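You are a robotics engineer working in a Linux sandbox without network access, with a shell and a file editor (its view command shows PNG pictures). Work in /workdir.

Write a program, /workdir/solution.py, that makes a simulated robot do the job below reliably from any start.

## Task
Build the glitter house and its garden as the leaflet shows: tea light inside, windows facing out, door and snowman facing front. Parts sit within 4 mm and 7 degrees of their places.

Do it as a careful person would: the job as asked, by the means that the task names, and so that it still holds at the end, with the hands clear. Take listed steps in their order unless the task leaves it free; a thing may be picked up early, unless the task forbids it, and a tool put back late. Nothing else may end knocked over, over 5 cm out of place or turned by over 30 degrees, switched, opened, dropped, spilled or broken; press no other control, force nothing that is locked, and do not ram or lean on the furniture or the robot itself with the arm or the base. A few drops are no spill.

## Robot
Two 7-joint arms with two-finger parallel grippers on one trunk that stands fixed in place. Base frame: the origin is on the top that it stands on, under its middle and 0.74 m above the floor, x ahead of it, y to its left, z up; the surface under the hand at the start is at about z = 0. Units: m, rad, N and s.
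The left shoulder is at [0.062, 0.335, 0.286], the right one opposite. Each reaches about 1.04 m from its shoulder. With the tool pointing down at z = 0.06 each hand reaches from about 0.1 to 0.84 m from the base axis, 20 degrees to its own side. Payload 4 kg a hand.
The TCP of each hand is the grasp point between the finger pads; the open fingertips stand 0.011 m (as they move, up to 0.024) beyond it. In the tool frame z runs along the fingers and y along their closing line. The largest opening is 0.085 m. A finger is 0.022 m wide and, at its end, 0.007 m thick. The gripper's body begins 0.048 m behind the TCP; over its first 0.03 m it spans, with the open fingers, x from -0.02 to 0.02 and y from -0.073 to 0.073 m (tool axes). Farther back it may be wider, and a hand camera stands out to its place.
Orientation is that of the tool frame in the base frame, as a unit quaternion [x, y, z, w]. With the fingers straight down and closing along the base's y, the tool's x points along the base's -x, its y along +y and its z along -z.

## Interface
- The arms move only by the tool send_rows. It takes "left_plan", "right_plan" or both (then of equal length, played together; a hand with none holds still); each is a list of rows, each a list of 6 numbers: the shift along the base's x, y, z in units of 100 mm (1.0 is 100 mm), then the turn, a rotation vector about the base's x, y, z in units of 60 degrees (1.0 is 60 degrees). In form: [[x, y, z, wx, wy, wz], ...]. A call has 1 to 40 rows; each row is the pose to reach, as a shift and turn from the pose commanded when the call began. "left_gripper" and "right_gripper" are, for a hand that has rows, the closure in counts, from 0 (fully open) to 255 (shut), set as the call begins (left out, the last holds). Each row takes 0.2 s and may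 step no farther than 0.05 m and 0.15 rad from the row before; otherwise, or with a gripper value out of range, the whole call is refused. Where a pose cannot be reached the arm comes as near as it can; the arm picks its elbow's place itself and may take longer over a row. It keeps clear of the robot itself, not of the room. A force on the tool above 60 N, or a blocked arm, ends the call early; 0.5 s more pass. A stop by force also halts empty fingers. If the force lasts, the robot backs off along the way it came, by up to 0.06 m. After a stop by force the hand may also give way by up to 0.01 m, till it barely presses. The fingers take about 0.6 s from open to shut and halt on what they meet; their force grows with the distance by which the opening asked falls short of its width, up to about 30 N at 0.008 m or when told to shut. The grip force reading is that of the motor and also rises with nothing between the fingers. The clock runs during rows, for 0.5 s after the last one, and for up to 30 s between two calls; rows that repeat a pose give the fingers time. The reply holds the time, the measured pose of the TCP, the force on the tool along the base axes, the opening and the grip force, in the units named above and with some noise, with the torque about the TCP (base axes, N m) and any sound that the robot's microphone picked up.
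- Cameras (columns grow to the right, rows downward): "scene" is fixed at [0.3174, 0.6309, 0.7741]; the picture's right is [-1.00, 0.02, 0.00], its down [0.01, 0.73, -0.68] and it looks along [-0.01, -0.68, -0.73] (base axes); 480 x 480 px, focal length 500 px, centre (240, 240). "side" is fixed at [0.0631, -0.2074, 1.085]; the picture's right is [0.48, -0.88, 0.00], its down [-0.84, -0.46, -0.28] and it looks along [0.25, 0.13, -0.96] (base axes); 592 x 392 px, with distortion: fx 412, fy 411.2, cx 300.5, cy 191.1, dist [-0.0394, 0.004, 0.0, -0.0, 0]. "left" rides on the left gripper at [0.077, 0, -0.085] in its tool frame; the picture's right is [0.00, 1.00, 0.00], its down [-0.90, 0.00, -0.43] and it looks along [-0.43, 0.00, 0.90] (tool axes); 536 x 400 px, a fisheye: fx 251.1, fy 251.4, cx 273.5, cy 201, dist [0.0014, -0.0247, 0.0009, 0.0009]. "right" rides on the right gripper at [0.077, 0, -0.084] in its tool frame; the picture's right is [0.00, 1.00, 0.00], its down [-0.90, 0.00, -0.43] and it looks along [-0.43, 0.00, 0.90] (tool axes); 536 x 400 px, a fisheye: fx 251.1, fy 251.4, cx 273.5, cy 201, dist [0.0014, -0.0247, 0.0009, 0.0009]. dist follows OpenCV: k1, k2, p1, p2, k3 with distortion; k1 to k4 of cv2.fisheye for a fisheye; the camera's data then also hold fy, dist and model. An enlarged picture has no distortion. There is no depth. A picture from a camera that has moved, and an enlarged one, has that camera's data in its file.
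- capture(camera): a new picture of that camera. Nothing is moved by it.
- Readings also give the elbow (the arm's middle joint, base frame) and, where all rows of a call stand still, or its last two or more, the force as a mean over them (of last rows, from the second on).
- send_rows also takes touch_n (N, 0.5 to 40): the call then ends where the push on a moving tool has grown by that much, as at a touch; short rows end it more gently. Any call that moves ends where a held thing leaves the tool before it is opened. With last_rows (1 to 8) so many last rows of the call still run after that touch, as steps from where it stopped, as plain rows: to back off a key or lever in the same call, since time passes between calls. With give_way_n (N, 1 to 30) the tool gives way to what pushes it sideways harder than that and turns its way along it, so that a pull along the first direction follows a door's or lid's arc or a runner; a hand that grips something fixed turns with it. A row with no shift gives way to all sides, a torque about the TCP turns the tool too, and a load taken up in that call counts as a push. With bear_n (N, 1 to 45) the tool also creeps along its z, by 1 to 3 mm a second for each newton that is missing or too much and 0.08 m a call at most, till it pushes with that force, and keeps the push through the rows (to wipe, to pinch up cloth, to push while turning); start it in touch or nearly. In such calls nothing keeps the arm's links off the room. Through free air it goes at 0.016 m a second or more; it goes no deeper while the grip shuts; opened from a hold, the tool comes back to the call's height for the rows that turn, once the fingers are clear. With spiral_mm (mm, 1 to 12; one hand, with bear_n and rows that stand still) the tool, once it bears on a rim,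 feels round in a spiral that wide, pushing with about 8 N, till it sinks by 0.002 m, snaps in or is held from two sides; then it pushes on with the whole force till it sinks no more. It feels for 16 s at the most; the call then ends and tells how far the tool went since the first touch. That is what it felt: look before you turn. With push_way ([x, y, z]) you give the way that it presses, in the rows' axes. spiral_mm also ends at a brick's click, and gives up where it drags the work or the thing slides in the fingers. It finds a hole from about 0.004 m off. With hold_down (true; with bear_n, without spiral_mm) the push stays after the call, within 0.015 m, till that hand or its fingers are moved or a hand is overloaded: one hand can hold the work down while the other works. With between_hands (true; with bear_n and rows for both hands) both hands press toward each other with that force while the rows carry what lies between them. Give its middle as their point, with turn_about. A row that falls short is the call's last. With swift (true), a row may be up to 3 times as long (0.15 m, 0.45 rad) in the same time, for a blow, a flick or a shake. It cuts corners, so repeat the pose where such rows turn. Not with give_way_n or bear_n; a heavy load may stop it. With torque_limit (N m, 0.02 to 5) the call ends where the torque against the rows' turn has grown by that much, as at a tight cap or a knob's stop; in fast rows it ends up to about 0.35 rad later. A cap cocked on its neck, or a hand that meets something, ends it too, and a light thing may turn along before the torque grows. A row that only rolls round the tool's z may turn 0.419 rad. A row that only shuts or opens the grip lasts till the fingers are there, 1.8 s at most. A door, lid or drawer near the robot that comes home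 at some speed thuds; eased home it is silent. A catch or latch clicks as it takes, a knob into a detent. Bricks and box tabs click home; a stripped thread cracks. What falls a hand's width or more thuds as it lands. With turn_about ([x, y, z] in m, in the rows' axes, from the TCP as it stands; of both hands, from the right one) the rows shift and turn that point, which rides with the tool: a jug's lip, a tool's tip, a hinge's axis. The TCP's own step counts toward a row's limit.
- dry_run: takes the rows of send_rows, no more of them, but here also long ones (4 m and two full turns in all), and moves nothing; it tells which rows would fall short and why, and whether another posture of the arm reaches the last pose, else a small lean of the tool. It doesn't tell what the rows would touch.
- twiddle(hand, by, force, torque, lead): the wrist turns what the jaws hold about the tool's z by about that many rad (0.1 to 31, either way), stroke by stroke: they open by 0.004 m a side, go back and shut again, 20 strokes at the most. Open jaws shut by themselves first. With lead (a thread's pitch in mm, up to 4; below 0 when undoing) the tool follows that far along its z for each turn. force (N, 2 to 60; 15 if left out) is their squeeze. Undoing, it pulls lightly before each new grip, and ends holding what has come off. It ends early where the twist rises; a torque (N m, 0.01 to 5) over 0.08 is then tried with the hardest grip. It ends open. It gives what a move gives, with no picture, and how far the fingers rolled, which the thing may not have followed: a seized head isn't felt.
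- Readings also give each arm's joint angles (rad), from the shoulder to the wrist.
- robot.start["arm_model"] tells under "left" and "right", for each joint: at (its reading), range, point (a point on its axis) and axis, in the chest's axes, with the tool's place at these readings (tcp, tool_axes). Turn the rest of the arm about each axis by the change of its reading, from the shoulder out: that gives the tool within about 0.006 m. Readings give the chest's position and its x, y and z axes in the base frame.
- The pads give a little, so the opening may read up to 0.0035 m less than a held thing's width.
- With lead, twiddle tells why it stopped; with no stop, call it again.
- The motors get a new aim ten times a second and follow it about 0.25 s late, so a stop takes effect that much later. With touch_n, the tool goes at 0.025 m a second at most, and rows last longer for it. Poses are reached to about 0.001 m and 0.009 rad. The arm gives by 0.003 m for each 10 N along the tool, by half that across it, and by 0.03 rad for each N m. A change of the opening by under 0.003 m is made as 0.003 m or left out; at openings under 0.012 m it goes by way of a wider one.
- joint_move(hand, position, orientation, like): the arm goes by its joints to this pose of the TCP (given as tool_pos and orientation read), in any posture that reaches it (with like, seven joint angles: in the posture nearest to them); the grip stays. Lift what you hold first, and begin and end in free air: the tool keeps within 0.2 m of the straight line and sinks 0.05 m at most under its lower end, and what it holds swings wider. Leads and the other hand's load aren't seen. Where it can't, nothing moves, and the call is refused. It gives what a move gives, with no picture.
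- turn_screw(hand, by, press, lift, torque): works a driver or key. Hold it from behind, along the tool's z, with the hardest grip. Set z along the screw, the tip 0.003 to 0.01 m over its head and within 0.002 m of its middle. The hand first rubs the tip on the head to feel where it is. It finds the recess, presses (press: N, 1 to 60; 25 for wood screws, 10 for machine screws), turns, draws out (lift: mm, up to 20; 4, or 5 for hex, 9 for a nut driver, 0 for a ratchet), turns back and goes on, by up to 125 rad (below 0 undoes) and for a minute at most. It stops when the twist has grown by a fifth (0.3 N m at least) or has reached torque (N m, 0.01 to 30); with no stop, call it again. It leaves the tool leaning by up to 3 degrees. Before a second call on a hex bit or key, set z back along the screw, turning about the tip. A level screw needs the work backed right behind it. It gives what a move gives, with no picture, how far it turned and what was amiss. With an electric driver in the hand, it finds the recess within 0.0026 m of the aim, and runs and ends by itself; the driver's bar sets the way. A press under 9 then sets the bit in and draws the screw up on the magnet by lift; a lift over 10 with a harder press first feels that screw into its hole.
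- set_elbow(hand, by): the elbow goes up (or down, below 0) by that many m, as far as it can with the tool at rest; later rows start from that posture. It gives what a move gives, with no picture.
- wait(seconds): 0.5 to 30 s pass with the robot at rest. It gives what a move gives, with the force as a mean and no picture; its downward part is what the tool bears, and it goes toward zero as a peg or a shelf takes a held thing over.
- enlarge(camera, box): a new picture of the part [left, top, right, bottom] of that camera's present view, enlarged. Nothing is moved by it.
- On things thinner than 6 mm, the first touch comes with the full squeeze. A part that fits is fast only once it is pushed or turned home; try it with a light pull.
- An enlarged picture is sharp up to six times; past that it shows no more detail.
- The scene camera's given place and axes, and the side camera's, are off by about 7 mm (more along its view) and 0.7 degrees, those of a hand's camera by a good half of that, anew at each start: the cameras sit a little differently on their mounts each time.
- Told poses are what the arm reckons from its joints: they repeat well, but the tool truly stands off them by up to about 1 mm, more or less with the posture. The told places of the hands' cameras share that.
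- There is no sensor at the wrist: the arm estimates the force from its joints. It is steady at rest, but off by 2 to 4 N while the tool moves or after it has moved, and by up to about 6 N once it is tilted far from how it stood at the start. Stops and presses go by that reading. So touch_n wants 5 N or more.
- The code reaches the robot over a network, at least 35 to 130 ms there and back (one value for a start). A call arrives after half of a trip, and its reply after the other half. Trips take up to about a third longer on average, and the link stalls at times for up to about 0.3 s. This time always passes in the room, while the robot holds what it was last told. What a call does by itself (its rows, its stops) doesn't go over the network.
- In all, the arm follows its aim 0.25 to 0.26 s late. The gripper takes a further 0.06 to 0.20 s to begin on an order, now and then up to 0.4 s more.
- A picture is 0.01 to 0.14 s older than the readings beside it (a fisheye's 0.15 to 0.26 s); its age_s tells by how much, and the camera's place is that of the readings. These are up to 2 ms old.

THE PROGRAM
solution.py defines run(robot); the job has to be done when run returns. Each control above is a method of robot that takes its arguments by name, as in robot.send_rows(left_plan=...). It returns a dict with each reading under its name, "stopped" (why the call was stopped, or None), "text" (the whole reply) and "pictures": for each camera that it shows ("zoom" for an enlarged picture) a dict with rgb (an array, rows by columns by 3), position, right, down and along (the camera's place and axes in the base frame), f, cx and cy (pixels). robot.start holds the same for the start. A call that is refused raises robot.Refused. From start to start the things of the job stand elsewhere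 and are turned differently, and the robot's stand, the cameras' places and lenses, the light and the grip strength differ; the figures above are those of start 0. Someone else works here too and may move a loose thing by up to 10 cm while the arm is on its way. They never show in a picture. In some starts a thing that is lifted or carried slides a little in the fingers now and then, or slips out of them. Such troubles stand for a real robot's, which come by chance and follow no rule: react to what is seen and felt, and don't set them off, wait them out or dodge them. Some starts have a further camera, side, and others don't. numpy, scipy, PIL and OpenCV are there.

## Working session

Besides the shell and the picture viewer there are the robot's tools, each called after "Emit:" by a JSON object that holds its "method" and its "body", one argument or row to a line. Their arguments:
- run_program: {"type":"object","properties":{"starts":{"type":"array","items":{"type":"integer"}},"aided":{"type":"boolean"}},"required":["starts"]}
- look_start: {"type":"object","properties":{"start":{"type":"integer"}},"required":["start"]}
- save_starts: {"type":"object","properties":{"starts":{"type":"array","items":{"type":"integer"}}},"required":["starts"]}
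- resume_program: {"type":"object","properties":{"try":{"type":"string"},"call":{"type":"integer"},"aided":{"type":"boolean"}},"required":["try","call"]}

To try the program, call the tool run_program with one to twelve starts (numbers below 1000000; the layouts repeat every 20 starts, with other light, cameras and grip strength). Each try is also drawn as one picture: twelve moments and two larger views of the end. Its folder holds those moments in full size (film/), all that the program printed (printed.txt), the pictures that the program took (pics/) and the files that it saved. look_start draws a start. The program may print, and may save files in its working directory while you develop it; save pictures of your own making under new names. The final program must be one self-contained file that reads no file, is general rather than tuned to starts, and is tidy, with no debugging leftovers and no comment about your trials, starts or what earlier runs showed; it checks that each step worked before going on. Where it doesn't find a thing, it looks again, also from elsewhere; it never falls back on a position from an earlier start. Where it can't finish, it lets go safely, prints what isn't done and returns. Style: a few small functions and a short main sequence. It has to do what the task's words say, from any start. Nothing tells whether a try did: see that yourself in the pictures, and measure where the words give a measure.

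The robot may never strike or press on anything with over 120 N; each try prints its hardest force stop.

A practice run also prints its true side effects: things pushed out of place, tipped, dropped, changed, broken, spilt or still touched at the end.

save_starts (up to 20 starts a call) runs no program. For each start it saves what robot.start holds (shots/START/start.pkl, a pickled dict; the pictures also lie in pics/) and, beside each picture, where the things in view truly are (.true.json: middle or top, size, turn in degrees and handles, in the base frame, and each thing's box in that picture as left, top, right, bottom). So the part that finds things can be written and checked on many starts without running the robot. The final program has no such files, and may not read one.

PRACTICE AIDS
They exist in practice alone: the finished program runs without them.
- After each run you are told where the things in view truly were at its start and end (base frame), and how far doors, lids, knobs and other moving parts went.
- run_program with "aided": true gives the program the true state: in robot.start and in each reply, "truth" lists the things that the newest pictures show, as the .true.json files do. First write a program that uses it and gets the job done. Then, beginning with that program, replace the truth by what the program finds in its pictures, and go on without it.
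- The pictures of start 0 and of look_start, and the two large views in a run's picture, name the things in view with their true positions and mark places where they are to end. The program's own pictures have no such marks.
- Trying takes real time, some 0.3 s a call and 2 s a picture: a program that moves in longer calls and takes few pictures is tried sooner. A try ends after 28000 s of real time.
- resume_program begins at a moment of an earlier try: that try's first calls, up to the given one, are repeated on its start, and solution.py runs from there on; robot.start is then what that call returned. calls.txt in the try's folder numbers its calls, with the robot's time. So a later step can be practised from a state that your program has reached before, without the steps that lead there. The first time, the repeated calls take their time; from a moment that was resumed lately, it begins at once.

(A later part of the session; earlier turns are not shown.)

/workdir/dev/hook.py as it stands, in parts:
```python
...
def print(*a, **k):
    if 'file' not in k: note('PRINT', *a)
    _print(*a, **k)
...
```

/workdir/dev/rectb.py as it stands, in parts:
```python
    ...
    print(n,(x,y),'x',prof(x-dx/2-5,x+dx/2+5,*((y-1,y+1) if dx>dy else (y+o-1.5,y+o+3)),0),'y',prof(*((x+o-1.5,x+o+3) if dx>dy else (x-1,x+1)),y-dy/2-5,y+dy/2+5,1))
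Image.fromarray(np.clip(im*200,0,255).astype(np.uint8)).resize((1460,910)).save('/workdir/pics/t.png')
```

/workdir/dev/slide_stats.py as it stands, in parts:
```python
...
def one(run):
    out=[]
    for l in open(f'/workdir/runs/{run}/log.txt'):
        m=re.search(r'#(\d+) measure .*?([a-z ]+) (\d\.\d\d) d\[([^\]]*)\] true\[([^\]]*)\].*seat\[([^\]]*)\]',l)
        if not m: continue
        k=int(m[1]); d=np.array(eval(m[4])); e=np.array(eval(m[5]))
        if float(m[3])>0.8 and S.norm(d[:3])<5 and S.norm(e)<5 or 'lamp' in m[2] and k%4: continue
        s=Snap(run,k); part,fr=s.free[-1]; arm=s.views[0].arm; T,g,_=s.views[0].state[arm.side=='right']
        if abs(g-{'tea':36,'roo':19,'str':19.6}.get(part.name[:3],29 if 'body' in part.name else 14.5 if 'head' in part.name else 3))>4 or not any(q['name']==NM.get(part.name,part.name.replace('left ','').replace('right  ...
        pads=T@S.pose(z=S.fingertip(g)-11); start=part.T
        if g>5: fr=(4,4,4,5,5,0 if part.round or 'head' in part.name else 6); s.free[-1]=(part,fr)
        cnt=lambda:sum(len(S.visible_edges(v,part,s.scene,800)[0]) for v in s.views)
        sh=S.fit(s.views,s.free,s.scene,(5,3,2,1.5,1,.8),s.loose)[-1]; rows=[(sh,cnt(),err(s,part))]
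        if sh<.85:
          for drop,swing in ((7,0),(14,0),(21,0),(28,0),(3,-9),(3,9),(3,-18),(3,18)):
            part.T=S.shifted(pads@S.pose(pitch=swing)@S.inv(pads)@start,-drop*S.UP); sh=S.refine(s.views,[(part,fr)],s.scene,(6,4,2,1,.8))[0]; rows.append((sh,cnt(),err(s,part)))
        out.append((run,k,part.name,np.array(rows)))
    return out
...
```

Emit:
{"method": "run_program", "body": {
  "starts": [140,141,142,143,144,145,146,147,148,149,150,151]
}}

```text
start 140: the program ran to its end; ended at 1459 s after 748 calls; force stops 0; side effects: none; picture: runs/028_start140/film.png
truly, at the start (base frame, m): snowy base middle [0.369, -0.046, 0.013], turned -99.0 degrees; battery tea light middle [0.305, 0.155, 0.037], turned 0.0 degrees; door wall middle [0.365, 0.303, 0.066], turned -84.0 degrees; back wall middle [0.421, 0.309, 0.066], turned -84.0 degrees; side wall middle [0.381, 0.192, 0.042], turned -84.0 degrees; side wall middle [0.433, 0.198, 0.042], turned -84.0 degrees; house roof middle [0.394, -0.459, 0.049], turned 74.0 degrees; green tree half middle [0.234, -0.289, 0.057], turned -82.0 degrees; teal tree half middle [0.345, -0.274, 0.057], turned -82.0 degrees; green tree half middle [0.29, -0.282, 0.057], turned -82.0 degrees; teal tree half middle [0.401, -0.267, 0.057], turned -82.0 degrees; picket fence middle [0.255, 0.291, 0.029], turned -84.0 degrees; picket fence middle [0.31, 0.297, 0.029], turned -84.0 degrees; snowman body middle [0.125, -0.416, 0.025], turned 94.0 degrees; snowman head middle [0.143, -0.38, 0.012], turned 93.0 degrees; street lamp middle [0.265, -0.442, 0.053], turned -82.0 degrees
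truly, at the end (base frame, m): snowy base middle [0.369, -0.046, 0.013], turned -99.0 degrees; battery tea light middle [0.401, -0.052, 0.04], turned 58.0 degrees; door wall middle [0.364, -0.046, 0.067], turned -99.0 degrees; back wall middle [0.433, -0.057, 0.067], turned 81.0 degrees; side wall middle [0.408, -0.009, 0.043], turned 171.0 degrees; side wall middle [0.394, -0.093, 0.043], turned -10.0 degrees; house roof middle [0.401, -0.052, 0.115], turned -99.0 degrees; green tree half middle [0.425, 0.046, 0.058], turned -99.0 degrees; teal tree half middle [0.425, 0.046, 0.058], turned -9.0 degrees; green tree half middle [0.387, -0.151, 0.058], turned -100.0 degrees; teal tree half middle [0.386, -0.151, 0.058], turned -10.0 degrees; picket fence middle [0.288, -0.112, 0.03], turned -100.0 degrees; picket fence middle [0.313, 0.042, 0.03], turned 80.0 degrees; snowman body middle [0.351, 0.029, 0.034], turned 123.0 degrees; snowman head middle [0.352, 0.03, 0.064], turned -102.0 degrees; street lamp middle [0.331, -0.109, 0.054], turned 80.0 degrees
snowman head: stopped in row 28 (right hand): the held thing left the tool; the commanded pose is now the measured one
snowman head: it has shifted too far in the hand

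start 141: the program ran to its end; ended at 1193 s after 666 calls; force stops 0; side effects: none; picture: runs/028_start141/film.png
truly, at the start (base frame, m): snowy base middle [0.318, -0.05, 0.013], turned -80.0 degrees; battery tea light middle [0.241, 0.166, 0.037], turned 134.0 degrees; door wall middle [0.324, 0.295, 0.066], turned -90.0 degrees; back wall middle [0.38, 0.295, 0.066], turned -90.0 degrees; side wall middle [0.328, 0.183, 0.042], turned -90.0 degrees; side wall middle [0.38, 0.183, 0.042], turned -90.0 degrees; house roof middle [0.373, -0.46, 0.049], turned 58.0 degrees; green tree half middle [0.193, -0.271, 0.057], turned -91.0 degrees; teal tree half middle [0.305, -0.274, 0.057], turned -91.0 degrees; green tree half middle [0.249, -0.272, 0.057], turned -91.0 degrees; teal tree half middle [0.361, -0.275, 0.057], turned -91.0 degrees; picket fence middle [0.213, 0.295, 0.029], turned -90.0 degrees; picket fence middle [0.268, 0.295, 0.029], turned -90.0 degrees; snowman body middle [0.064, -0.448, 0.025], turned -97.0 degrees; snowman head middle [0.428, -0.383, 0.012], turned 94.0 degrees; street lamp middle [0.2, -0.427, 0.053], turned -91.0 degrees
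truly, at the end (base frame, m): snowy base middle [0.318, -0.051, 0.013], turned -80.0 degrees; battery tea light middle [0.349, -0.046, 0.04], turned -151.0 degrees; door wall middle [0.312, -0.052, 0.067], turned -80.0 degrees; back wall middle [0.381, -0.04, 0.067], turned 100.0 degrees; side wall middle [0.341, -0.003, 0.043], turned -170.0 degrees; side wall middle [0.356, -0.087, 0.043], turned 10.0 degrees; house roof middle [0.349, -0.045, 0.115], turned -80.0 degrees; green tree half middle [0.34, 0.055, 0.058], turned -80.0 degrees; teal tree half middle [0.34, 0.055, 0.058], turned 11.0 degrees; green tree half middle [0.368, -0.143, 0.058], turned -80.0 degrees; teal tree half middle [0.368, -0.144, 0.058], turned 10.0 degrees; picket fence middle [0.262, -0.14, 0.03], turned -80.0 degrees; picket fence middle [0.235, 0.014, 0.03], turned -80.0 degrees; snowman body middle [0.275, 0.016, 0.034], turned 115.0 degrees; snowman head middle [0.276, 0.016, 0.064], turned -85.0 degrees; street lamp middle [0.302, -0.122, 0.054], turned -80.0 degrees

start 142: the program ran to its end; ended at 1201 s after 692 calls; force stops 0; side effects: none; picture: runs/028_start142/film.png
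truly, at the start (base frame, m): snowy base middle [0.327, 0.003, 0.013], turned -79.0 degrees; battery tea light middle [0.231, 0.228, 0.037], turned 44.0 degrees; door wall middle [0.378, 0.347, 0.066], turned -98.0 degrees; back wall middle [0.433, 0.339, 0.066], turned -98.0 degrees; side wall middle [0.366, 0.235, 0.042], turned -98.0 degrees; side wall middle [0.417, 0.228, 0.042], turned -98.0 degrees; house roof middle [0.391, -0.422, 0.049], turned 148.0 degrees; green tree half middle [0.24, -0.23, 0.057], turned -90.0 degrees; teal tree half middle [0.352, -0.231, 0.057], turned -90.0 degrees; green tree half middle [0.296, -0.23, 0.057], turned -90.0 degrees; teal tree half middle [0.408, -0.231, 0.057], turned -90.0 degrees; picket fence middle [0.268, 0.363, 0.029], turned -98.0 degrees; picket fence middle [0.323, 0.355, 0.029], turned -98.0 degrees; snowman body middle [0.523, -0.25, 0.025], turned 102.0 degrees; snowman head middle [0.512, -0.312, 0.012], turned -81.0 degrees; street lamp middle [0.249, -0.386, 0.053], turned -90.0 degrees
truly, at the end (base frame, m): snowy base middle [0.327, 0.003, 0.013], turned -79.0 degrees; battery tea light middle [0.359, 0.01, 0.04], turned 8.0 degrees; door wall middle [0.32, 0.001, 0.066], turned -79.0 degrees; back wall middle [0.391, 0.016, 0.067], turned 101.0 degrees; side wall middle [0.35, 0.051, 0.043], turned -169.0 degrees; side wall middle [0.367, -0.032, 0.043], turned 11.0 degrees; house roof middle [0.359, 0.009, 0.115], turned -79.0 degrees; green tree half middle [0.347, 0.109, 0.058], turned -79.0 degrees; teal tree half middle [0.347, 0.109, 0.058], turned 11.0 degrees; green tree half middle [0.38, -0.088, 0.058], turned -79.0 degrees; teal tree half middle [0.38, -0.088, 0.058], turned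 12.0 degrees; picket fence middle [0.274, -0.087, 0.03], turned -79.0 degrees; picket fence middle [0.243, 0.066, 0.03], turned -79.0 degrees; snowman body middle [0.283, 0.068, 0.034], turned 163.0 degrees; snowman head middle [0.283, 0.068, 0.064], turned -80.0 degrees; street lamp middle [0.314, -0.069, 0.054], turned -79.0 degrees
right teal tree half: it has shifted too far in the hand

start 143: the program ran to its end; ended at 1628 s after 784 calls; force stops 0; side effects: none; picture: runs/028_start143/film.png
truly, at the start (base frame, m): snowy base middle [0.37, -0.002, 0.013], turned -91.0 degrees; battery tea light middle [0.279, 0.19, 0.037], turned -97.0 degrees; door wall middle [0.384, 0.344, 0.066], turned -91.0 degrees; back wall middle [0.44, 0.344, 0.066], turned -91.0 degrees; side wall middle [0.386, 0.232, 0.042], turned -91.0 degrees; side wall middle [0.438, 0.232, 0.042], turned -91.0 degrees; house roof middle [0.396, -0.37, 0.059], turned -132.0 degrees; green tree half middle [0.253, -0.227, 0.057], turned -90.0 degrees; teal tree half middle [0.365, -0.227, 0.057], turned -90.0 degrees; green tree half middle [0.309, -0.227, 0.057], turned -90.0 degrees; teal tree half middle [0.421, -0.227, 0.057], turned -90.0 degrees; picket fence middle [0.273, 0.346, 0.029], turned -91.0 degrees; picket fence middle [0.328, 0.345, 0.029], turned -91.0 degrees; snowman body middle [0.066, -0.192, 0.025], turned -136.0 degrees; snowman head middle [0.169, -0.153, 0.015], turned 36.0 degrees; street lamp middle [0.263, -0.383, 0.053], turned -90.0 degrees
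truly, at the end (base frame, m): snowy base middle [0.37, -0.002, 0.013], turned -91.0 degrees; battery tea light middle [0.402, -0.003, 0.04], turned -29.0 degrees; door wall middle [0.364, -0.002, 0.067], turned -91.0 degrees; back wall middle [0.436, -0.003, 0.067], turned 89.0 degrees; side wall middle [0.402, 0.04, 0.043], turned 179.0 degrees; side wall middle [0.401, -0.045, 0.043], turned -1.0 degrees; house roof middle [0.403, -0.003, 0.115], turned -91.0 degrees; green tree half middle [0.412, 0.097, 0.058], turned -91.0 degrees; teal tree half middle [0.412, 0.097, 0.058], turned 0.0 degrees; green tree half middle [0.402, -0.103, 0.058], turned -91.0 degrees; teal tree half middle [0.402, -0.103, 0.058], turned -1.0 degrees; picket fence middle [0.299, -0.079, 0.03], turned -91.0 degrees; picket fence middle [0.301, 0.077, 0.03], turned -91.0 degrees; snowman body middle [0.341, 0.07, 0.034], turned -88.0 degrees; snowman head middle [0.341, 0.07, 0.064], turned -91.0 degrees; street lamp middle [0.341, -0.07, 0.054], turned -92.0 degrees
right teal tree half: stopped in row 5 (right hand): the held thing left the tool; the commanded pose is now the measured one
snowman body: stopped in row 11 (left hand): the held thing left the tool; the commanded pose is now the measured one

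start 144: the program ran to its end; ended at 1150 s after 616 calls; force stops 0; side effects: none; picture: runs/028_start144/film.png
truly, at the start (base frame, m): snowy base middle [0.333, 0.0, 0.013], turned -85.0 degrees; battery tea light middle [0.273, 0.197, 0.037], turned 42.0 degrees; door wall middle [0.37, 0.352, 0.066], turned -89.0 degrees; back wall middle [0.426, 0.353, 0.066], turned -89.0 degrees; side wall middle [0.376, 0.24, 0.042], turned -89.0 degrees; side wall middle [0.428, 0.241, 0.042], turned -89.0 degrees; house roof middle [0.416, -0.409, 0.049], turned 122.0 degrees; green tree half middle [0.267, -0.216, 0.057], turned -93.0 degrees; teal tree half middle [0.379, -0.223, 0.057], turned -93.0 degrees; green tree half middle [0.323, -0.219, 0.057], turned -93.0 degrees; teal tree half middle [0.435, -0.226, 0.057], turned -93.0 degrees; picket fence middle [0.259, 0.349, 0.029], turned -89.0 degrees; picket fence middle [0.314, 0.35, 0.029], turned -89.0 degrees; snowman body middle [0.151, -0.147, 0.025], turned 31.0 degrees; snowman head middle [0.176, -0.201, 0.012], turned -99.0 degrees; street lamp middle [0.269, -0.373, 0.053], turned -93.0 degrees
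truly, at the end (base frame, m): snowy base middle [0.333, 0.0, 0.013], turned -85.0 degrees; battery tea light middle [0.365, 0.002, 0.04], turned 116.0 degrees; door wall middle [0.327, -0.001, 0.067], turned -85.0 degrees; back wall middle [0.399, 0.005, 0.067], turned 95.0 degrees; side wall middle [0.361, 0.045, 0.043], turned -175.0 degrees; side wall middle [0.368, -0.04, 0.043], turned 5.0 degrees; house roof middle [0.365, 0.002, 0.115], turned -85.0 degrees; green tree half middle [0.364, 0.103, 0.058], turned -86.0 degrees; teal tree half middle [0.364, 0.102, 0.058], turned 5.0 degrees; green tree half middle [0.375, -0.097, 0.058], turned -85.0 degrees; teal tree half middle [0.375, -0.097, 0.058], turned 5.0 degrees; picket fence middle [0.269, -0.084, 0.03], turned -85.0 degrees; picket fence middle [0.256, 0.072, 0.03], turned -85.0 degrees; snowman body middle [0.296, 0.069, 0.034], turned 140.0 degrees; snowman head middle [0.297, 0.069, 0.064], turned -85.0 degrees; street lamp middle [0.31, -0.071, 0.054], turned 5.0 degrees

start 145: the program ran to its end; ended at 1159 s after 659 calls; force stops 0; side effects: none; picture: runs/028_start145/film.png
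truly, at the start (base frame, m): snowy base middle [0.353, 0.016, 0.013], turned -99.0 degrees; battery tea light middle [0.283, 0.233, 0.037], turned 90.0 degrees; door wall middle [0.374, 0.345, 0.066], turned -90.0 degrees; back wall middle [0.43, 0.345, 0.066], turned -90.0 degrees; side wall middle [0.378, 0.233, 0.042], turned -90.0 degrees; side wall middle [0.43, 0.233, 0.042], turned -90.0 degrees; house roof middle [0.429, -0.421, 0.049], turned -56.0 degrees; green tree half middle [0.253, -0.227, 0.057], turned -90.0 degrees; teal tree half middle [0.365, -0.227, 0.057], turned -90.0 degrees; green tree half middle [0.309, -0.227, 0.057], turned -90.0 degrees; teal tree half middle [0.421, -0.227, 0.057], turned -90.0 degrees; picket fence middle [0.263, 0.345, 0.029], turned -90.0 degrees; picket fence middle [0.318, 0.345, 0.029], turned -90.0 degrees; snowman body middle [0.479, -0.235, 0.015], turned -84.0 degrees; snowman head middle [0.182, -0.188, 0.015], turned -5.0 degrees; street lamp middle [0.263, -0.383, 0.053], turned -90.0 degrees
truly, at the end (base frame, m): snowy base middle [0.353, 0.016, 0.013], turned -99.0 degrees; battery tea light middle [0.385, 0.011, 0.04], turned 158.0 degrees; door wall middle [0.347, 0.016, 0.067], turned -99.0 degrees; back wall middle [0.418, 0.005, 0.067], turned 81.0 degrees; side wall middle [0.391, 0.053, 0.043], turned 171.0 degrees; side wall middle [0.378, -0.031, 0.043], turned -9.0 degrees; house roof middle [0.384, 0.011, 0.115], turned -99.0 degrees; green tree half middle [0.408, 0.109, 0.058], turned -99.0 degrees; teal tree half middle [0.408, 0.109, 0.058], turned -9.0 degrees; green tree half middle [0.371, -0.088, 0.058], turned -99.0 degrees; teal tree half middle [0.371, -0.088, 0.058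], turned -9.0 degrees; picket fence middle [0.272, -0.05, 0.03], turned -99.0 degrees; picket fence middle [0.295, 0.103, 0.03], turned -99.0 degrees; snowman body middle [0.334, 0.091, 0.034], turned -139.0 degrees; snowman head middle [0.334, 0.092, 0.064], turned -98.0 degrees; street lamp middle [0.315, -0.047, 0.054], turned -9.0 degrees

start 146: the program ran to its end; ended at 1067 s after 620 calls; force stops 0; side effects: none; picture: runs/028_start146/film.png
truly, at the start (base frame, m): snowy base middle [0.325, 0.008, 0.013], turned -91.0 degrees; battery tea light middle [0.26, 0.236, 0.037], turned -171.0 degrees; door wall middle [0.383, 0.338, 0.066], turned -92.0 degrees; back wall middle [0.439, 0.335, 0.066], turned -92.0 degrees; side wall middle [0.382, 0.226, 0.042], turned -92.0 degrees; side wall middle [0.434, 0.223, 0.042], turned -92.0 degrees; house roof middle [0.44, -0.347, 0.049], turned -151.0 degrees; green tree half middle [0.247, -0.227, 0.057], turned -90.0 degrees; teal tree half middle [0.359, -0.226, 0.057], turned -90.0 degrees; green tree half middle [0.303, -0.226, 0.057], turned -90.0 degrees; teal tree half middle [0.415, -0.226, 0.057], turned -90.0 degrees; picket fence middle [0.272, 0.342, 0.029], turned -92.0 degrees; picket fence middle [0.327, 0.34, 0.029], turned -92.0 degrees; snowman body middle [0.263, -0.452, 0.025], turned -135.0 degrees; snowman head middle [0.345, -0.168, 0.015], turned 124.0 degrees; street lamp middle [0.258, -0.382, 0.053], turned -90.0 degrees
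truly, at the end (base frame, m): snowy base middle [0.325, 0.008, 0.013], turned -91.0 degrees; battery tea light middle [0.358, 0.007, 0.04], turned 124.0 degrees; door wall middle [0.319, 0.008, 0.067], turned -91.0 degrees; back wall middle [0.391, 0.007, 0.067], turned 89.0 degrees; side wall middle [0.357, 0.05, 0.043], turned 179.0 degrees; side wall middle [0.356, -0.035, 0.043], turned -1.0 degrees; house roof middle [0.357, 0.007, 0.115], turned -91.0 degrees; green tree half middle [0.366, 0.107, 0.058], turned -90.0 degrees; teal tree half middle [0.366, 0.107, 0.058], turned 0.0 degrees; green tree half middle [0.358, -0.093, 0.058], turned -91.0 degrees; teal tree half middle [0.358, -0.093, 0.058], turned -1.0 degrees; picket fence middle [0.254, -0.07, 0.03], turned 89.0 degrees; picket fence middle [0.256, 0.086, 0.03], turned -91.0 degrees; snowman body middle [0.296, 0.08, 0.034], turned 110.0 degrees; snowman head middle [0.297, 0.079, 0.064], turned -92.0 degrees; street lamp middle [0.296, -0.06, 0.054], turned -1.0 degrees

start 147: the program ran to its end; ended at 1160 s after 627 calls; force stops 0; side effects: none; picture: runs/028_start147/film.png
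truly, at the start (base frame, m): snowy base middle [0.309, 0.018, 0.013], turned -90.0 degrees; battery tea light middle [0.258, 0.213, 0.037], turned 19.0 degrees; door wall middle [0.367, 0.351, 0.066], turned -86.0 degrees; back wall middle [0.423, 0.355, 0.066], turned -86.0 degrees; side wall middle [0.378, 0.24, 0.042], turned -86.0 degrees; side wall middle [0.43, 0.243, 0.042], turned -86.0 degrees; house roof middle [0.404, -0.351, 0.059], turned -152.0 degrees; green tree half middle [0.253, -0.227, 0.057], turned -90.0 degrees; teal tree half middle [0.365, -0.227, 0.057], turned -90.0 degrees; green tree half middle [0.309, -0.227, 0.057], turned -90.0 degrees; teal tree half middle [0.421, -0.227, 0.057], turned -90.0 degrees; picket fence middle [0.256, 0.344, 0.029], turned -86.0 degrees; picket fence middle [0.311, 0.348, 0.029], turned -86.0 degrees; snowman body middle [0.285, -0.443, 0.025], turned 152.0 degrees; snowman head middle [0.178, -0.4, 0.015], turned 128.0 degrees; street lamp middle [0.263, -0.383, 0.053], turned -90.0 degrees
truly, at the end (base frame, m): snowy base middle [0.309, 0.018, 0.013], turned -90.0 degrees; battery tea light middle [0.341, 0.017, 0.04], turned 118.0 degrees; door wall middle [0.302, 0.018, 0.066], turned -90.0 degrees; back wall middle [0.333, 0.132, 0.023], turned 19.0 degrees; side wall middle [0.341, 0.059, 0.043], turned 180.0 degrees; side wall middle [0.341, -0.023, 0.043], turned 0.0 degrees; house roof middle [0.341, 0.017, 0.112], turned -90.0 degrees; green tree half middle [0.253, -0.227, 0.057], turned -90.0 degrees; teal tree half middle [0.365, -0.227, 0.057], turned -90.0 degrees; green tree half middle [0.309, -0.227, 0.057], turned -90.0 degrees; teal tree half middle [0.421, -0.227, 0.057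], turned -90.0 degrees; picket fence middle [0.256, 0.344, 0.029], turned -86.0 degrees; picket fence middle [0.311, 0.348, 0.029], turned -86.0 degrees; snowman body middle [0.285, -0.443, 0.025], turned 152.0 degrees; snowman head middle [0.178, -0.4, 0.015], turned 128.0 degrees; street lamp middle [0.263, -0.383, 0.053], turned -90.0 degrees
roof: it has shifted too far in the hand
roof: stopped in row 5 (left hand): the held thing left the tool; the commanded pose is now the measured one
roof: the arm fell short
Stopped, as the roof does not get to its place. Not in place: roof, left green tree half, right green tree half, left teal tree half, right teal tree half, street lamp, snowman body, snowman head, left fence, right fence.

start 148: the program ran to its end; ended at 1371 s after 713 calls; force stops 0; side effects: none; picture: runs/028_start148/film.png
truly, at the start (base frame, m): snowy base middle [0.348, 0.043, 0.013], turned -81.0 degrees; battery tea light middle [0.247, 0.281, 0.037], turned 158.0 degrees; door wall middle [0.377, 0.389, 0.066], turned -95.0 degrees; back wall middle [0.433, 0.384, 0.066], turned -95.0 degrees; side wall middle [0.371, 0.277, 0.042], turned -95.0 degrees; side wall middle [0.423, 0.272, 0.042], turned -95.0 degrees; house roof middle [0.361, -0.355, 0.049], turned -86.0 degrees; green tree half middle [0.249, -0.183, 0.057], turned -86.0 degrees; teal tree half middle [0.361, -0.176, 0.057], turned -86.0 degrees; green tree half middle [0.305, -0.179, 0.057], turned -86.0 degrees; teal tree half middle [0.417, -0.172, 0.057], turned -86.0 degrees; picket fence middle [0.267, 0.399, 0.029], turned -95.0 degrees; picket fence middle [0.322, 0.394, 0.029], turned -95.0 degrees; snowman body middle [0.157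, -0.094, 0.025], turned -70.0 degrees; snowman head middle [0.194, -0.016, 0.015], turned -27.0 degrees; street lamp middle [0.269, -0.338, 0.053], turned -86.0 degrees
truly, at the end (base frame, m): snowy base middle [0.348, 0.043, 0.013], turned -81.0 degrees; battery tea light middle [0.379, 0.048, 0.04], turned -81.0 degrees; door wall middle [0.342, 0.042, 0.067], turned -81.0 degrees; back wall middle [0.411, 0.053, 0.067], turned 99.0 degrees; side wall middle [0.372, 0.09, 0.043], turned -171.0 degrees; side wall middle [0.386, 0.006, 0.043], turned 9.0 degrees; house roof middle [0.379, 0.048, 0.115], turned -81.0 degrees; green tree half middle [0.371, 0.148, 0.058], turned -81.0 degrees; teal tree half middle [0.371, 0.148, 0.058], turned 10.0 degrees; green tree half middle [0.397, -0.05, 0.058], turned -81.0 degrees; teal tree half middle [0.397, -0.05, 0.058], turned 9.0 degrees; picket fence middle [0.291, -0.045, 0.03], turned -81.0 degrees; picket fence middle [0.266, 0.109, 0.03], turned -81.0 degrees; snowman body middle [0.307, 0.109, 0.034], turned 40.0 degrees; snowman head middle [0.307, 0.109, 0.064], turned -81.0 degrees; street lamp middle [0.331, -0.028, 0.054], turned -81.0 degrees
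right fence: stopped in row 19 (left hand): the held thing left the tool; the commanded pose is now the measured one
right fence: stopped in row 5 (left hand): the held thing left the tool; the commanded pose is now the measured one

start 149: the program ran to its end; ended at 1094 s after 617 calls; force stops 0; side effects: none; picture: runs/028_start149/film.png
truly, at the start (base frame, m): snowy base middle [0.309, -0.108, 0.013], turned -74.0 degrees; battery tea light middle [0.231, 0.115, 0.037], turned -104.0 degrees; door wall middle [0.372, 0.246, 0.066], turned -94.0 degrees; back wall middle [0.428, 0.242, 0.066], turned -94.0 degrees; side wall middle [0.367, 0.134, 0.042], turned -94.0 degrees; side wall middle [0.419, 0.13, 0.042], turned -94.0 degrees; house roof middle [0.457, -0.454, 0.049], turned -164.0 degrees; green tree half middle [0.253, -0.327, 0.057], turned -90.0 degrees; teal tree half middle [0.365, -0.327, 0.057], turned -90.0 degrees; green tree half middle [0.309, -0.327, 0.057], turned -90.0 degrees; teal tree half middle [0.421, -0.327, 0.057], turned -90.0 degrees; picket fence middle [0.261, 0.255, 0.029], turned -94.0 degrees; picket fence middle [0.316, 0.25, 0.029], turned -94.0 degrees; snowman body middle [0.181, -0.496, 0.025], turned 82.0 degrees; snowman head middle [0.468, -0.303, 0.015], turned 121.0 degrees; street lamp middle [0.263, -0.483, 0.053], turned -90.0 degrees
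truly, at the end (base frame, m): snowy base middle [0.309, -0.108, 0.013], turned -74.0 degrees; battery tea light middle [0.34, -0.099, 0.04], turned -100.0 degrees; door wall middle [0.302, -0.11, 0.066], turned -74.0 degrees; back wall middle [0.373, -0.09, 0.067], turned 106.0 degrees; side wall middle [0.328, -0.059, 0.043], turned -164.0 degrees; side wall middle [0.351, -0.141, 0.043], turned 16.0 degrees; house roof middle [0.34, -0.1, 0.115], turned -74.0 degrees; green tree half middle [0.32, -0.001, 0.058], turned -74.0 degrees; teal tree half middle [0.32, -0.001, 0.058], turned 16.0 degrees; green tree half middle [0.369, -0.195, 0.058], turned -74.0 degrees; teal tree half middle [0.369, -0.195, 0.058], turned 16.0 degrees; picket fence middle [0.263, -0.202, 0.03], turned -74.0 degrees; picket fence middle [0.22, -0.053, 0.03], turned 106.0 degrees; snowman body middle [0.261, -0.047, 0.034], turned -79.0 degrees; snowman head middle [0.261, -0.047, 0.064], turned -75.0 degrees; street lamp middle [0.301, -0.182, 0.054], turned 105.0 degrees

start 150: the program ran to its end; ended at 1342 s after 716 calls; force stops 0; side effects: none; picture: runs/028_start150/film.png
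truly, at the start (base frame, m): snowy base middle [0.32, -0.021, 0.013], turned -89.0 degrees; battery tea light middle [0.305, 0.159, 0.019], turned 4.0 degrees; door wall middle [0.373, 0.354, 0.066], turned -85.0 degrees; back wall middle [0.428, 0.358, 0.066], turned -85.0 degrees; side wall middle [0.386, 0.242, 0.042], turned -85.0 degrees; side wall middle [0.438, 0.247, 0.042], turned -85.0 degrees; house roof middle [0.419, -0.407, 0.049], turned -101.0 degrees; green tree half middle [0.253, -0.227, 0.057], turned -90.0 degrees; teal tree half middle [0.365, -0.227, 0.057], turned -90.0 degrees; green tree half middle [0.309, -0.227, 0.057], turned -90.0 degrees; teal tree half middle [0.421, -0.227, 0.057], turned -90.0 degrees; picket fence middle [0.262, 0.344, 0.029], turned -85.0 degrees; picket fence middle [0.317, 0.349, 0.029], turned -85.0 degrees; snowman body middle [0.176, -0.41, 0.025], turned 115.0 degrees; snowman head middle [0.491, -0.281, 0.012], turned -98.0 degrees; street lamp middle [0.263, -0.383, 0.053], turned -90.0 degrees
truly, at the end (base frame, m): snowy base middle [0.32, -0.021, 0.013], turned -89.0 degrees; battery tea light middle [0.353, -0.021, 0.04], turned -9.0 degrees; door wall middle [0.314, -0.021, 0.067], turned -89.0 degrees; back wall middle [0.386, -0.021, 0.067], turned 91.0 degrees; side wall middle [0.351, 0.021, 0.043], turned -179.0 degrees; side wall middle [0.352, -0.063, 0.043], turned 1.0 degrees; house roof middle [0.352, -0.021, 0.115], turned -90.0 degrees; green tree half middle [0.359, 0.079, 0.058], turned -89.0 degrees; teal tree half middle [0.359, 0.079, 0.058], turned 1.0 degrees; green tree half middle [0.355, -0.121, 0.058], turned -90.0 degrees; teal tree half middle [0.356, -0.121, 0.058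], turned 1.0 degrees; picket fence middle [0.251, -0.1, 0.03], turned 91.0 degrees; picket fence middle [0.25, 0.056, 0.03], turned -89.0 degrees; snowman body middle [0.29, 0.05, 0.034], turned -101.0 degrees; snowman head middle [0.29, 0.051, 0.064], turned -90.0 degrees; street lamp middle [0.293, -0.089, 0.054], turned 0.0 degrees
snowman head: it has shifted too far in the hand
snowman head: it has shifted too far in the hand
snowman head: stopped in row 12 (right hand): the held thing left the tool; the commanded pose is now the measured one
right fence: stopped in row 4 (left hand): the held thing left the tool; the commanded pose is now the measured one

start 151: the program ran to its end; ended at 1468 s after 721 calls; force stops 0; side effects: none; picture: runs/028_start151/film.png
truly, at the start (base frame, m): snowy base middle [0.368, 0.1, 0.013], turned -78.0 degrees; battery tea light middle [0.25, 0.348, 0.037], turned 132.0 degrees; door wall middle [0.377, 0.447, 0.066], turned -92.0 degrees; back wall middle [0.433, 0.446, 0.066], turned -92.0 degrees; side wall middle [0.378, 0.335, 0.042], turned -92.0 degrees; side wall middle [0.43, 0.334, 0.042], turned -92.0 degrees; house roof middle [0.424, -0.235, 0.059], turned -66.0 degrees; green tree half middle [0.245, -0.126, 0.057], turned -90.0 degrees; teal tree half middle [0.357, -0.125, 0.057], turned -90.0 degrees; green tree half middle [0.301, -0.125, 0.057], turned -90.0 degrees; teal tree half middle [0.413, -0.124, 0.057], turned -90.0 degrees; picket fence middle [0.266, 0.451, 0.029], turned -92.0 degrees; picket fence middle [0.321, 0.449, 0.029], turned -92.0 degrees; snowman body middle [0.111, -0.245, 0.025], turned 65.0 degrees; snowman head middle [0.311, -0.363, 0.015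], turned -24.0 degrees; street lamp middle [0.257, -0.281, 0.053], turned -90.0 degrees
truly, at the end (base frame, m): snowy base middle [0.368, 0.1, 0.013], turned -78.0 degrees; battery tea light middle [0.399, 0.106, 0.04], turned 178.0 degrees; door wall middle [0.362, 0.099, 0.067], turned -78.0 degrees; back wall middle [0.431, 0.113, 0.067], turned 102.0 degrees; side wall middle [0.39, 0.148, 0.043], turned -168.0 degrees; side wall middle [0.408, 0.065, 0.043], turned 12.0 degrees; house roof middle [0.399, 0.107, 0.115], turned -78.0 degrees; green tree half middle [0.387, 0.206, 0.058], turned -79.0 degrees; teal tree half middle [0.387, 0.206, 0.058], turned 12.0 degrees; green tree half middle [0.421, 0.009, 0.058], turned -79.0 degrees; teal tree half middle [0.422, 0.009, 0.058], turned 11.0 degrees; picket fence middle [0.315, 0.009, 0.03], turned 102.0 degrees; picket fence middle [0.284, 0.162, 0.03], turned -78.0 degrees; snowman body middle [0.324, 0.164, 0.034], turned -169.0 degrees; snowman head middle [0.324, 0.164, 0.064], turned -80.0 degrees; street lamp middle [0.355, 0.028, 0.054], turned -78.0 degrees
left green tree half: stopped in row 4 (left hand): the held thing left the tool; the commanded pose is now the measured one
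snowman head: stopped in row 12 (right hand): the held thing left the tool; the commanded pose is now the measured one
```

```bash
cd /workdir; ls runs/028_start147 runs/028_start147/pics | head -20; ls runs/028_start147/pics | wc -l; sed -n 300,306p runs/028_start147/calls.txt | cut -c1-250; ls dev
```

```text
runs/028_start147:
calls.txt
film
film.png
pics
printed.txt
solution.py

runs/028_start147/pics:
000_left.json
000_left.png
000_right.json
000_right.png
000_scene.json
000_scene.png
000_side.json
000_side.png
001_zoom.json
001_zoom.png
005_zoom.json
376
300 562.3 s enlarge
301 562.4 s enlarge
302 567.3 s send_rows
303 567.3 s enlarge
304 567.4 s enlarge
305 573.7 s send_rows
306 575.0 s send_rows
_e.py
_t.py
_v.py
all.sh
build.py
catch.py
draw.py
drops.py
e1.py
e2.py
e3.py
ed.py
evalm.py
exam.py
exp1.py
exp2.py
exp3.py
exp4.py
exp5.py
exp6.py
exp7.py
exp_common.py
exstat.py
f_head.py
f_roof.py
fake.py
fakeall.sh
fitp.py
hook.py
hook_drop.py
hook_roof.py
kit_truth.py
lg.sh
lib0.py
lt.sh
m1.py
m_base.py
mktruth.py
pads.py
pads2.py
plan_at.py
r2.py
r3.py
rack_fit.py
rack_fit2.py
rack_rect.py
rect.py
rectb.py
relerr.py
resid.py
resume.py
shares.py
sheet.py
slide_stats.py
snap.py
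sol.py
surv.py
t1.py
t2.py
t3.py
t4.py
t5.py
t6.py
t7.py
t8.py
t_calib.py
t_exam.py
t_lost.py
t_moved.py
t_nogrip.py
t_nogrip.sh
t_slide.py
t_slide2.py
t_survey.py
t_tray.py
tries.py
truth.py
truth013.pkl
vars.py
z.py
z2.py
```

View /workdir/runs/028_start147/film.png

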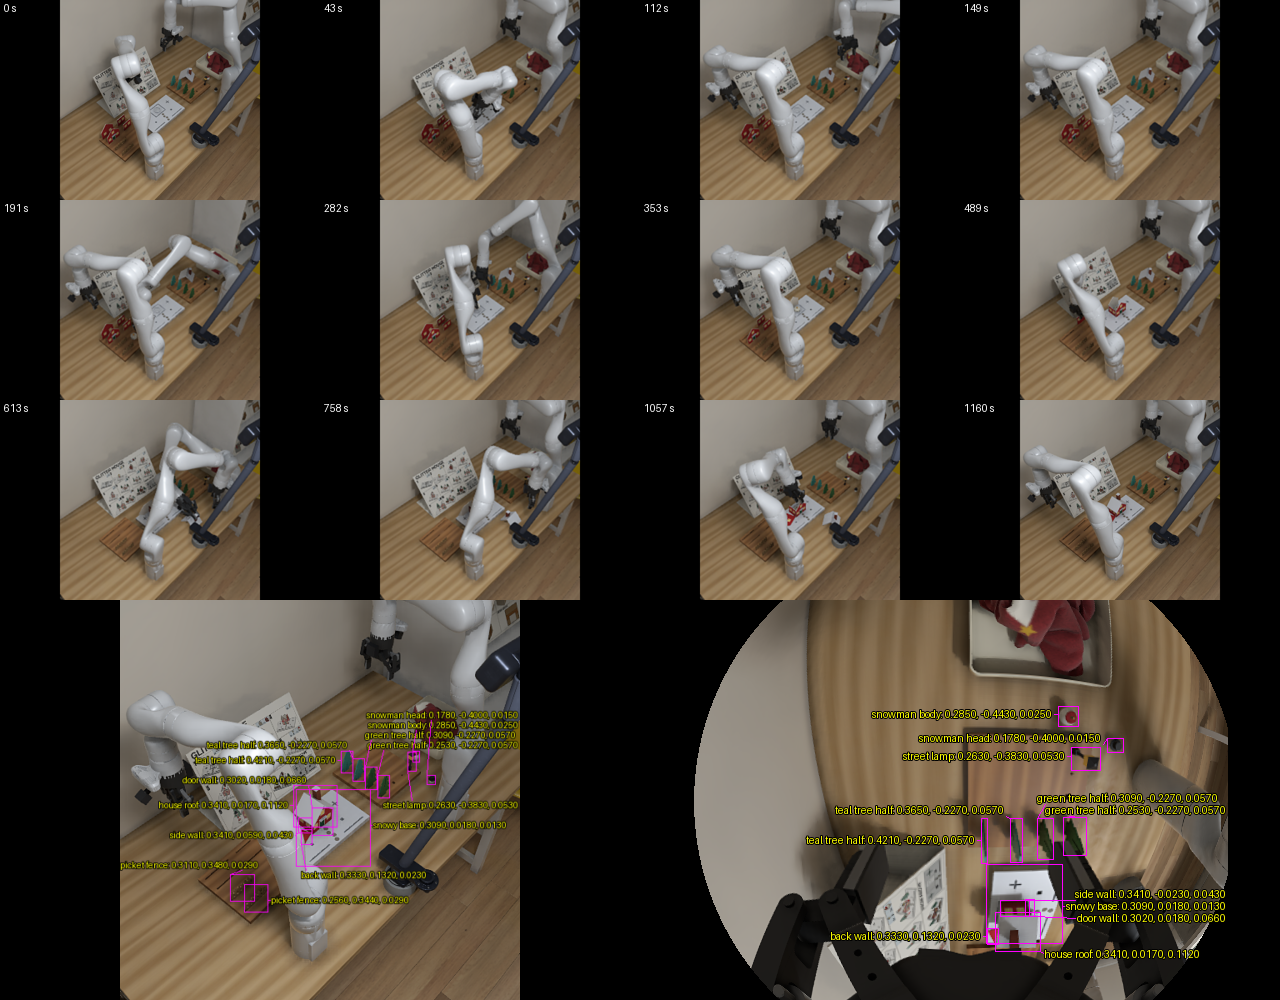

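```bash
cd /workdir/dev; cat > pv.py <<'E'
# pv.py RUN t0 t1 [step] : the program's pictures between two robot times
import sys,glob,cv2,numpy as np,re
run,t0,t1=sys.argv[1],float(sys.argv[2]),float(sys.argv[3]); step=int(sys.argv[4]) if len(sys.argv)>4 else 1; size=int(sys.argv[5]) if len(sys.argv)>5 else 190
d=f'/workdir/runs/{run}'; ims=[]
for l in open(d+'/calls.txt'):
    m=re.match(r'(\d+) ([\d.]+) s (\w+)',l)
    if m and m[3]=='enlarge' and t0<=float(m[2])<=t1:
        f=f'{d}/pics/{int(m[1]):03d}_zoom.png'; im=cv2.imread(f)
        if im is None: continue
        im=cv2.resize(cv2.rotate((255*(im/255.)**0.75).astype(np.uint8),cv2.ROTATE_180),(size,size),interpolation=cv2.INTER_AREA)
        cv2.putText(im,f'{m[1]} {float(m[2]):.0f}s',(2,14),0,0.45,(0,255,255),1); ims.append(im)
ims=ims[::step]; cols=1520//size; ims+=[ims[0]*0]*(-len(ims)%cols); print(len(ims))
cv2.imwrite('/workdir/pics/t.png',np.vstack([np.hstack(ims[i:i+cols]) for i in range(0,len(ims),cols)]))
E
python3 pv.py 028_start147 520 1160 2
```

```text
16[ WARN:0@0.110] global loadsave.cpp:275 findDecoder imread_('/workdir/runs/028_start147/pics/274_zoom.png'): can't open/read file: check file path/integrity
[ WARN:0@0.110] global loadsave.cpp:275 findDecoder imread_('/workdir/runs/028_start147/pics/277_zoom.png'): can't open/read file: check file path/integrity
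[ WARN:0@0.110] global loadsave.cpp:275 findDecoder imread_('/workdir/runs/028_start147/pics/278_zoom.png'): can't open/read file: check file path/integrity
[ WARN:0@0.110] global loadsave.cpp:275 findDecoder imread_('/workdir/runs/028_start147/pics/286_zoom.png'): can't open/read file: check file path/integrity
[ WARN:0@0.110] global loadsave.cpp:275 findDecoder imread_('/workdir/runs/028_start147/pics/293_zoom.png'): can't open/read file: check file path/integrity
[ WARN:0@0.174] global loadsave.cpp:275 findDecoder imread_('/workdir/runs/028_start147/pics/300_zoom.png'): can't open/read file: check file path/integrity
[ WARN:0@0.227] global loadsave.cpp:275 findDecoder imread_('/workdir/runs/028_start147/pics/322_zoom.png'): can't open/read file: check file path/integrity
[ WARN:0@0.227] global loadsave.cpp:275 findDecoder imread_('/workdir/runs/028_start147/pics/323_zoom.png'): can't open/read file: check file path/integrity
[ WARN:0@0.227] global loadsave.cpp:275 findDecoder imread_('/workdir/runs/028_start147/pics/325_zoom.png'): can't open/read file: check file path/integrity
[ WARN:0@0.227] global loadsave.cpp:275 findDecoder imread_('/workdir/runs/028_start147/pics/326_zoom.png'): can't open/read file: check file path/integrity
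[ WARN:0@0.246] global loadsave.cpp:275 findDecoder imread_('/workdir/runs/028_start147/pics/330_zoom.png'): can't open/read file: check file path/integrity
[ WARN:0@0.279] global loadsave.cpp:275 findDecoder imread_('/workdir/runs/028_start147/pics/344_zoom.png'): can't open/read file: check file path/integrity
[ WARN:0@0.279] global loadsave.cpp:275 findDecoder imread_('/workdir/runs/028_start147/pics/351_zoom.png'): can't open/read file: check file path/integrity
[ WARN:0@0.279] global loadsave.cpp:275 findDecoder imread_('/workdir/runs/028_start147/pics/355_zoom.png'): can't open/read file: check file path/integrity
[ WARN:0@0.279] global loadsave.cpp:275 findDecoder imread_('/workdir/runs/028_start147/pics/356_zoom.png'): can't open/read file: check file path/integrity
[ WARN:0@0.279] global loadsave.cpp:275 findDecoder imread_('/workdir/runs/028_start147/pics/358_zoom.png'): can't open/read file: check file path/integrity
[ WARN:0@0.295] global loadsave.cpp:275 findDecoder imread_('/workdir/runs/028_start147/pics/361_zoom.png'): can't open/read file: check file path/integrity
[ WARN:0@0.312] global loadsave.cpp:275 findDecoder imread_('/workdir/runs/028_start147/pics/366_zoom.png'): can't open/read file: check file path/integrity
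[ WARN:0@0.331] global loadsave.cpp:275 findDecoder imread_('/workdir/runs/028_start147/pics/379_zoom.png'): can't open/read file: check file path/integrity
[ WARN:0@0.331] global loadsave.cpp:275 findDecoder imread_('/workdir/runs/028_start147/pics/380_zoom.png'): can't open/read file: check file path/integrity
[ WARN:0@0.331] global loadsave.cpp:275 findDecoder imread_('/workdir/runs/028_start147/pics/382_zoom.png'): can't open/read file: check file path/integrity
[ WARN:0@0.349] global loadsave.cpp:275 findDecoder imread_('/workdir/runs/028_start147/pics/386_zoom.png'): can't open/read file: check file path/integrity
[ WARN:0@0.349] global loadsave.cpp:275 findDecoder imread_('/workdir/runs/028_start147/pics/387_zoom.png'): can't open/read file: check file path/integrity
[ WARN:0@0.366] global loadsave.cpp:275 findDecoder imread_('/workdir/runs/028_start147/pics/391_zoom.png'): can't open/read file: check file path/integrity
[ WARN:0@0.366] global loadsave.cpp:275 findDecoder imread_('/workdir/runs/028_start147/pics/399_zoom.png'): can't open/read file: check file path/integrity
[ WARN:0@0.366] global loadsave.cpp:275 findDecoder imread_('/workdir/runs/028_start147/pics/409_zoom.png'): can't open/read file: check file path/integrity
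[ WARN:0@0.366] global loadsave.cpp:275 findDecoder imread_('/workdir/runs/028_start147/pics/412_zoom.png'): can't open/read file: check file path/integrity
[ WARN:0@0.366] global loadsave.cpp:275 findDecoder imread_('/workdir/runs/028_start147/pics/418_zoom.png'): can't open/read file: check file path/integrity
[ WARN:0@0.366] global loadsave.cpp:275 findDecoder imread_('/workdir/runs/028_start147/pics/421_zoom.png'): can't open/read file: check file path/integrity
[ WARN:0@0.383] global loadsave.cpp:275 findDecoder imread_('/workdir/runs/028_start147/pics/435_zoom.png'): can't open/read file: check file path/integrity
[ WARN:0@0.383] global loadsave.cpp:275 findDecoder imread_('/workdir/runs/028_start147/pics/439_zoom.png'): can't open/read file: check file path/integrity
[ WARN:0@0.400] global loadsave.cpp:275 findDecoder imread_('/workdir/runs/028_start147/pics/442_zoom.png'): can't open/read file: check file path/integrity
[ WARN:0@0.400] global loadsave.cpp:275 findDecoder imread_('/workdir/runs/028_start147/pics/443_zoom.png'): can't open/read file: check file path/integrity
[ WARN:0@0.400] global loadsave.cpp:275 findDecoder imread_('/workdir/runs/028_start147/pics/445_zoom.png'): can't open/read file: check file path/integrity
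[ WARN:0@0.400] global loadsave.cpp:275 findDecoder imread_('/workdir/runs/028_start147/pics/446_zoom.png'): can't open/read file: check file path/integrity
[ WARN:0@0.419] global loadsave.cpp:275 findDecoder imread_('/workdir/runs/028_start147/pics/451_zoom.png'): can't open/read file: check file path/integrity
[ WARN:0@0.419] global loadsave.cpp:275 findDecoder imread_('/workdir/runs/028_start147/pics/465_zoom.png'): can't open/read file: check file path/integrity
[ WARN:0@0.419] global loadsave.cpp:275 findDecoder imread_('/workdir/runs/028_start147/pics/466_zoom.png'): can't open/read file: check file path/integrity
[ WARN:0@0.419] global loadsave.cpp:275 findDecoder imread_('/workdir/runs/028_start147/pics/479_zoom.png'): can't open/read file: check file path/integrity
[ WARN:0@0.419] global loadsave.cpp:275 findDecoder imread_('/workdir/runs/028_start147/pics/480_zoom.png'): can't open/read file: check file path/integrity
[ WARN:0@0.479] global loadsave.cpp:275 findDecoder imread_('/workdir/runs/028_start147/pics/487_zoom.png'): can't open/read file: check file path/integrity
[ WARN:0@0.479] global loadsave.cpp:275 findDecoder imread_('/workdir/runs/028_start147/pics/490_zoom.png'): can't open/read file: check file path/integrity
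[ WARN:0@0.479] global loadsave.cpp:275 findDecoder imread_('/workdir/runs/028_start147/pics/491_zoom.png'): can't open/read file: check file path/integrity
[ WARN:0@0.479] global loadsave.cpp:275 findDecoder imread_('/workdir/runs/028_start147/pics/500_zoom.png'): can't open/read file: check file path/integrity
[ WARN:0@0.479] global loadsave.cpp:275 findDecoder imread_('/workdir/runs/028_start147/pics/507_zoom.png'): can't open/read file: check file path/integrity
[ WARN:0@0.479] global loadsave.cpp:275 findDecoder imread_('/workdir/runs/028_start147/pics/511_zoom.png'): can't open/read file: check file path/integrity
[ WARN:0@0.479] global loadsave.cpp:275 findDecoder imread_('/workdir/runs/028_start147/pics/512_zoom.png'): can't open/read file: check file path/integrity
[ WARN:0@0.479] global loadsave.cpp:275 findDecoder imread_('/workdir/runs/028_start147/pics/514_zoom.png'): can't open/read file: check file path/integrity
[ WARN:0@0.479] global loadsave.cpp:275 findDecoder imread_('/workdir/runs/028_start147/pics/515_zoom.png'): can't open/read file: check file path/integrity
[ WARN:0@0.479] global loadsave.cpp:275 findDecoder imread_('/workdir/runs/028_start147/pics/517_zoom.png'): can't open/read file: check file path/integrity
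[ WARN:0@0.479] global loadsave.cpp:275 findDecoder imread_('/workdir/runs/028_start147/pics/518_zoom.png'): can't open/read file: check file path/integrity
[ WARN:0@0.479] global loadsave.cpp:275 findDecoder imread_('/workdir/runs/028_start147/pics/522_zoom.png'): can't open/read file: check file path/integrity
[ WARN:0@0.479] global loadsave.cpp:275 findDecoder imread_('/workdir/runs/028_start147/pics/523_zoom.png'): can't open/read file: check file path/integrity
[ WARN:0@0.479] global loadsave.cpp:275 findDecoder imread_('/workdir/runs/028_start147/pics/542_zoom.png'): can't open/read file: check file path/integrity
[ WARN:0@0.479] global loadsave.cpp:275 findDecoder imread_('/workdir/runs/028_start147/pics/543_zoom.png'): can't open/read file: check file path/integrity
[ WARN:0@0.496] global loadsave.cpp:275 findDecoder imread_('/workdir/runs/028_start147/pics/546_zoom.png'): can't open/read file: check file path/integrity
[ WARN:0@0.496] global loadsave.cpp:275 findDecoder imread_('/workdir/runs/028_start147/pics/549_zoom.png'): can't open/read file: check file path/integrity
[ WARN:0@0.496] global loadsave.cpp:275 findDecoder imread_('/workdir/runs/028_start147/pics/550_zoom.png'): can't open/read file: check file path/integrity
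[ WARN:0@0.514] global loadsave.cpp:275 findDecoder imread_('/workdir/runs/028_start147/pics/554_zoom.png'): can't open/read file: check file path/integrity
[ WARN:0@0.531] global loadsave.cpp:275 findDecoder imread_('/workdir/runs/028_start147/pics/571_zoom.png'): can't open/read file: check file path/integrity
[ WARN:0@0.531] global loadsave.cpp:275 findDecoder imread_('/workdir/runs/028_start147/pics/575_zoom.png'): can't open/read file: check file path/integrity
[ WARN:0@0.531] global loadsave.cpp:275 findDecoder imread_('/workdir/runs/028_start147/pics/576_zoom.png'): can't open/read file: check file path/integrity
[ WARN:0@0.531] global loadsave.cpp:275 findDecoder imread_('/workdir/runs/028_start147/pics/578_zoom.png'): can't open/read file: check file path/integrity
[ WARN:0@0.531] global loadsave.cpp:275 findDecoder imread_('/workdir/runs/028_start147/pics/579_zoom.png'): can't open/read file: check file path/integrity
[ WARN:0@0.531] global loadsave.cpp:275 findDecoder imread_('/workdir/runs/028_start147/pics/582_zoom.png'): can't open/read file: check file path/integrity
[ WARN:0@0.531] global loadsave.cpp:275 findDecoder imread_('/workdir/runs/028_start147/pics/583_zoom.png'): can't open/read file: check file path/integrity
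[ WARN:0@0.531] global loadsave.cpp:275 findDecoder imread_('/workdir/runs/028_start147/pics/586_zoom.png'): can't open/read file: check file path/integrity
[ WARN:0@0.531] global loadsave.cpp:275 findDecoder imread_('/workdir/runs/028_start147/pics/587_zoom.png'): can't open/read file: check file path/integrity
[ WARN:0@0.549] global loadsave.cpp:275 findDecoder imread_('/workdir/runs/028_start147/pics/604_zoom.png'): can't open/read file: check file path/integrity
[ WARN:0@0.549] global loadsave.cpp:275 findDecoder imread_('/workdir/runs/028_start147/pics/609_zoom.png'): can't open/read file: check file path/integrity
[ WARN:0@0.549] global loadsave.cpp:275 findDecoder imread_('/workdir/runs/028_start147/pics/610_zoom.png'): can't open/read file: check file path/integrity
[ WARN:0@0.566] global loadsave.cpp:275 findDecoder imread_('/workdir/runs/028_start147/pics/613_zoom.png'): can't open/read file: check file path/integrity
[ WARN:0@0.566] global loadsave.cpp:275 findDecoder imread_('/workdir/runs/028_start147/pics/616_zoom.png'): can't open/read file: check file path/integrity
[ WARN:0@0.566] global loadsave.cpp:275 findDecoder imread_('/workdir/runs/028_start147/pics/617_zoom.png'): can't open/read file: check file path/integrity
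[ WARN:0@0.566] global loadsave.cpp:275 findDecoder imread_('/workdir/runs/028_start147/pics/620_zoom.png'): can't open/read file: check file path/integrity
[ WARN:0@0.566] global loadsave.cpp:275 findDecoder imread_('/workdir/runs/028_start147/pics/621_zoom.png'): can't open/read file: check file path/integrity
```

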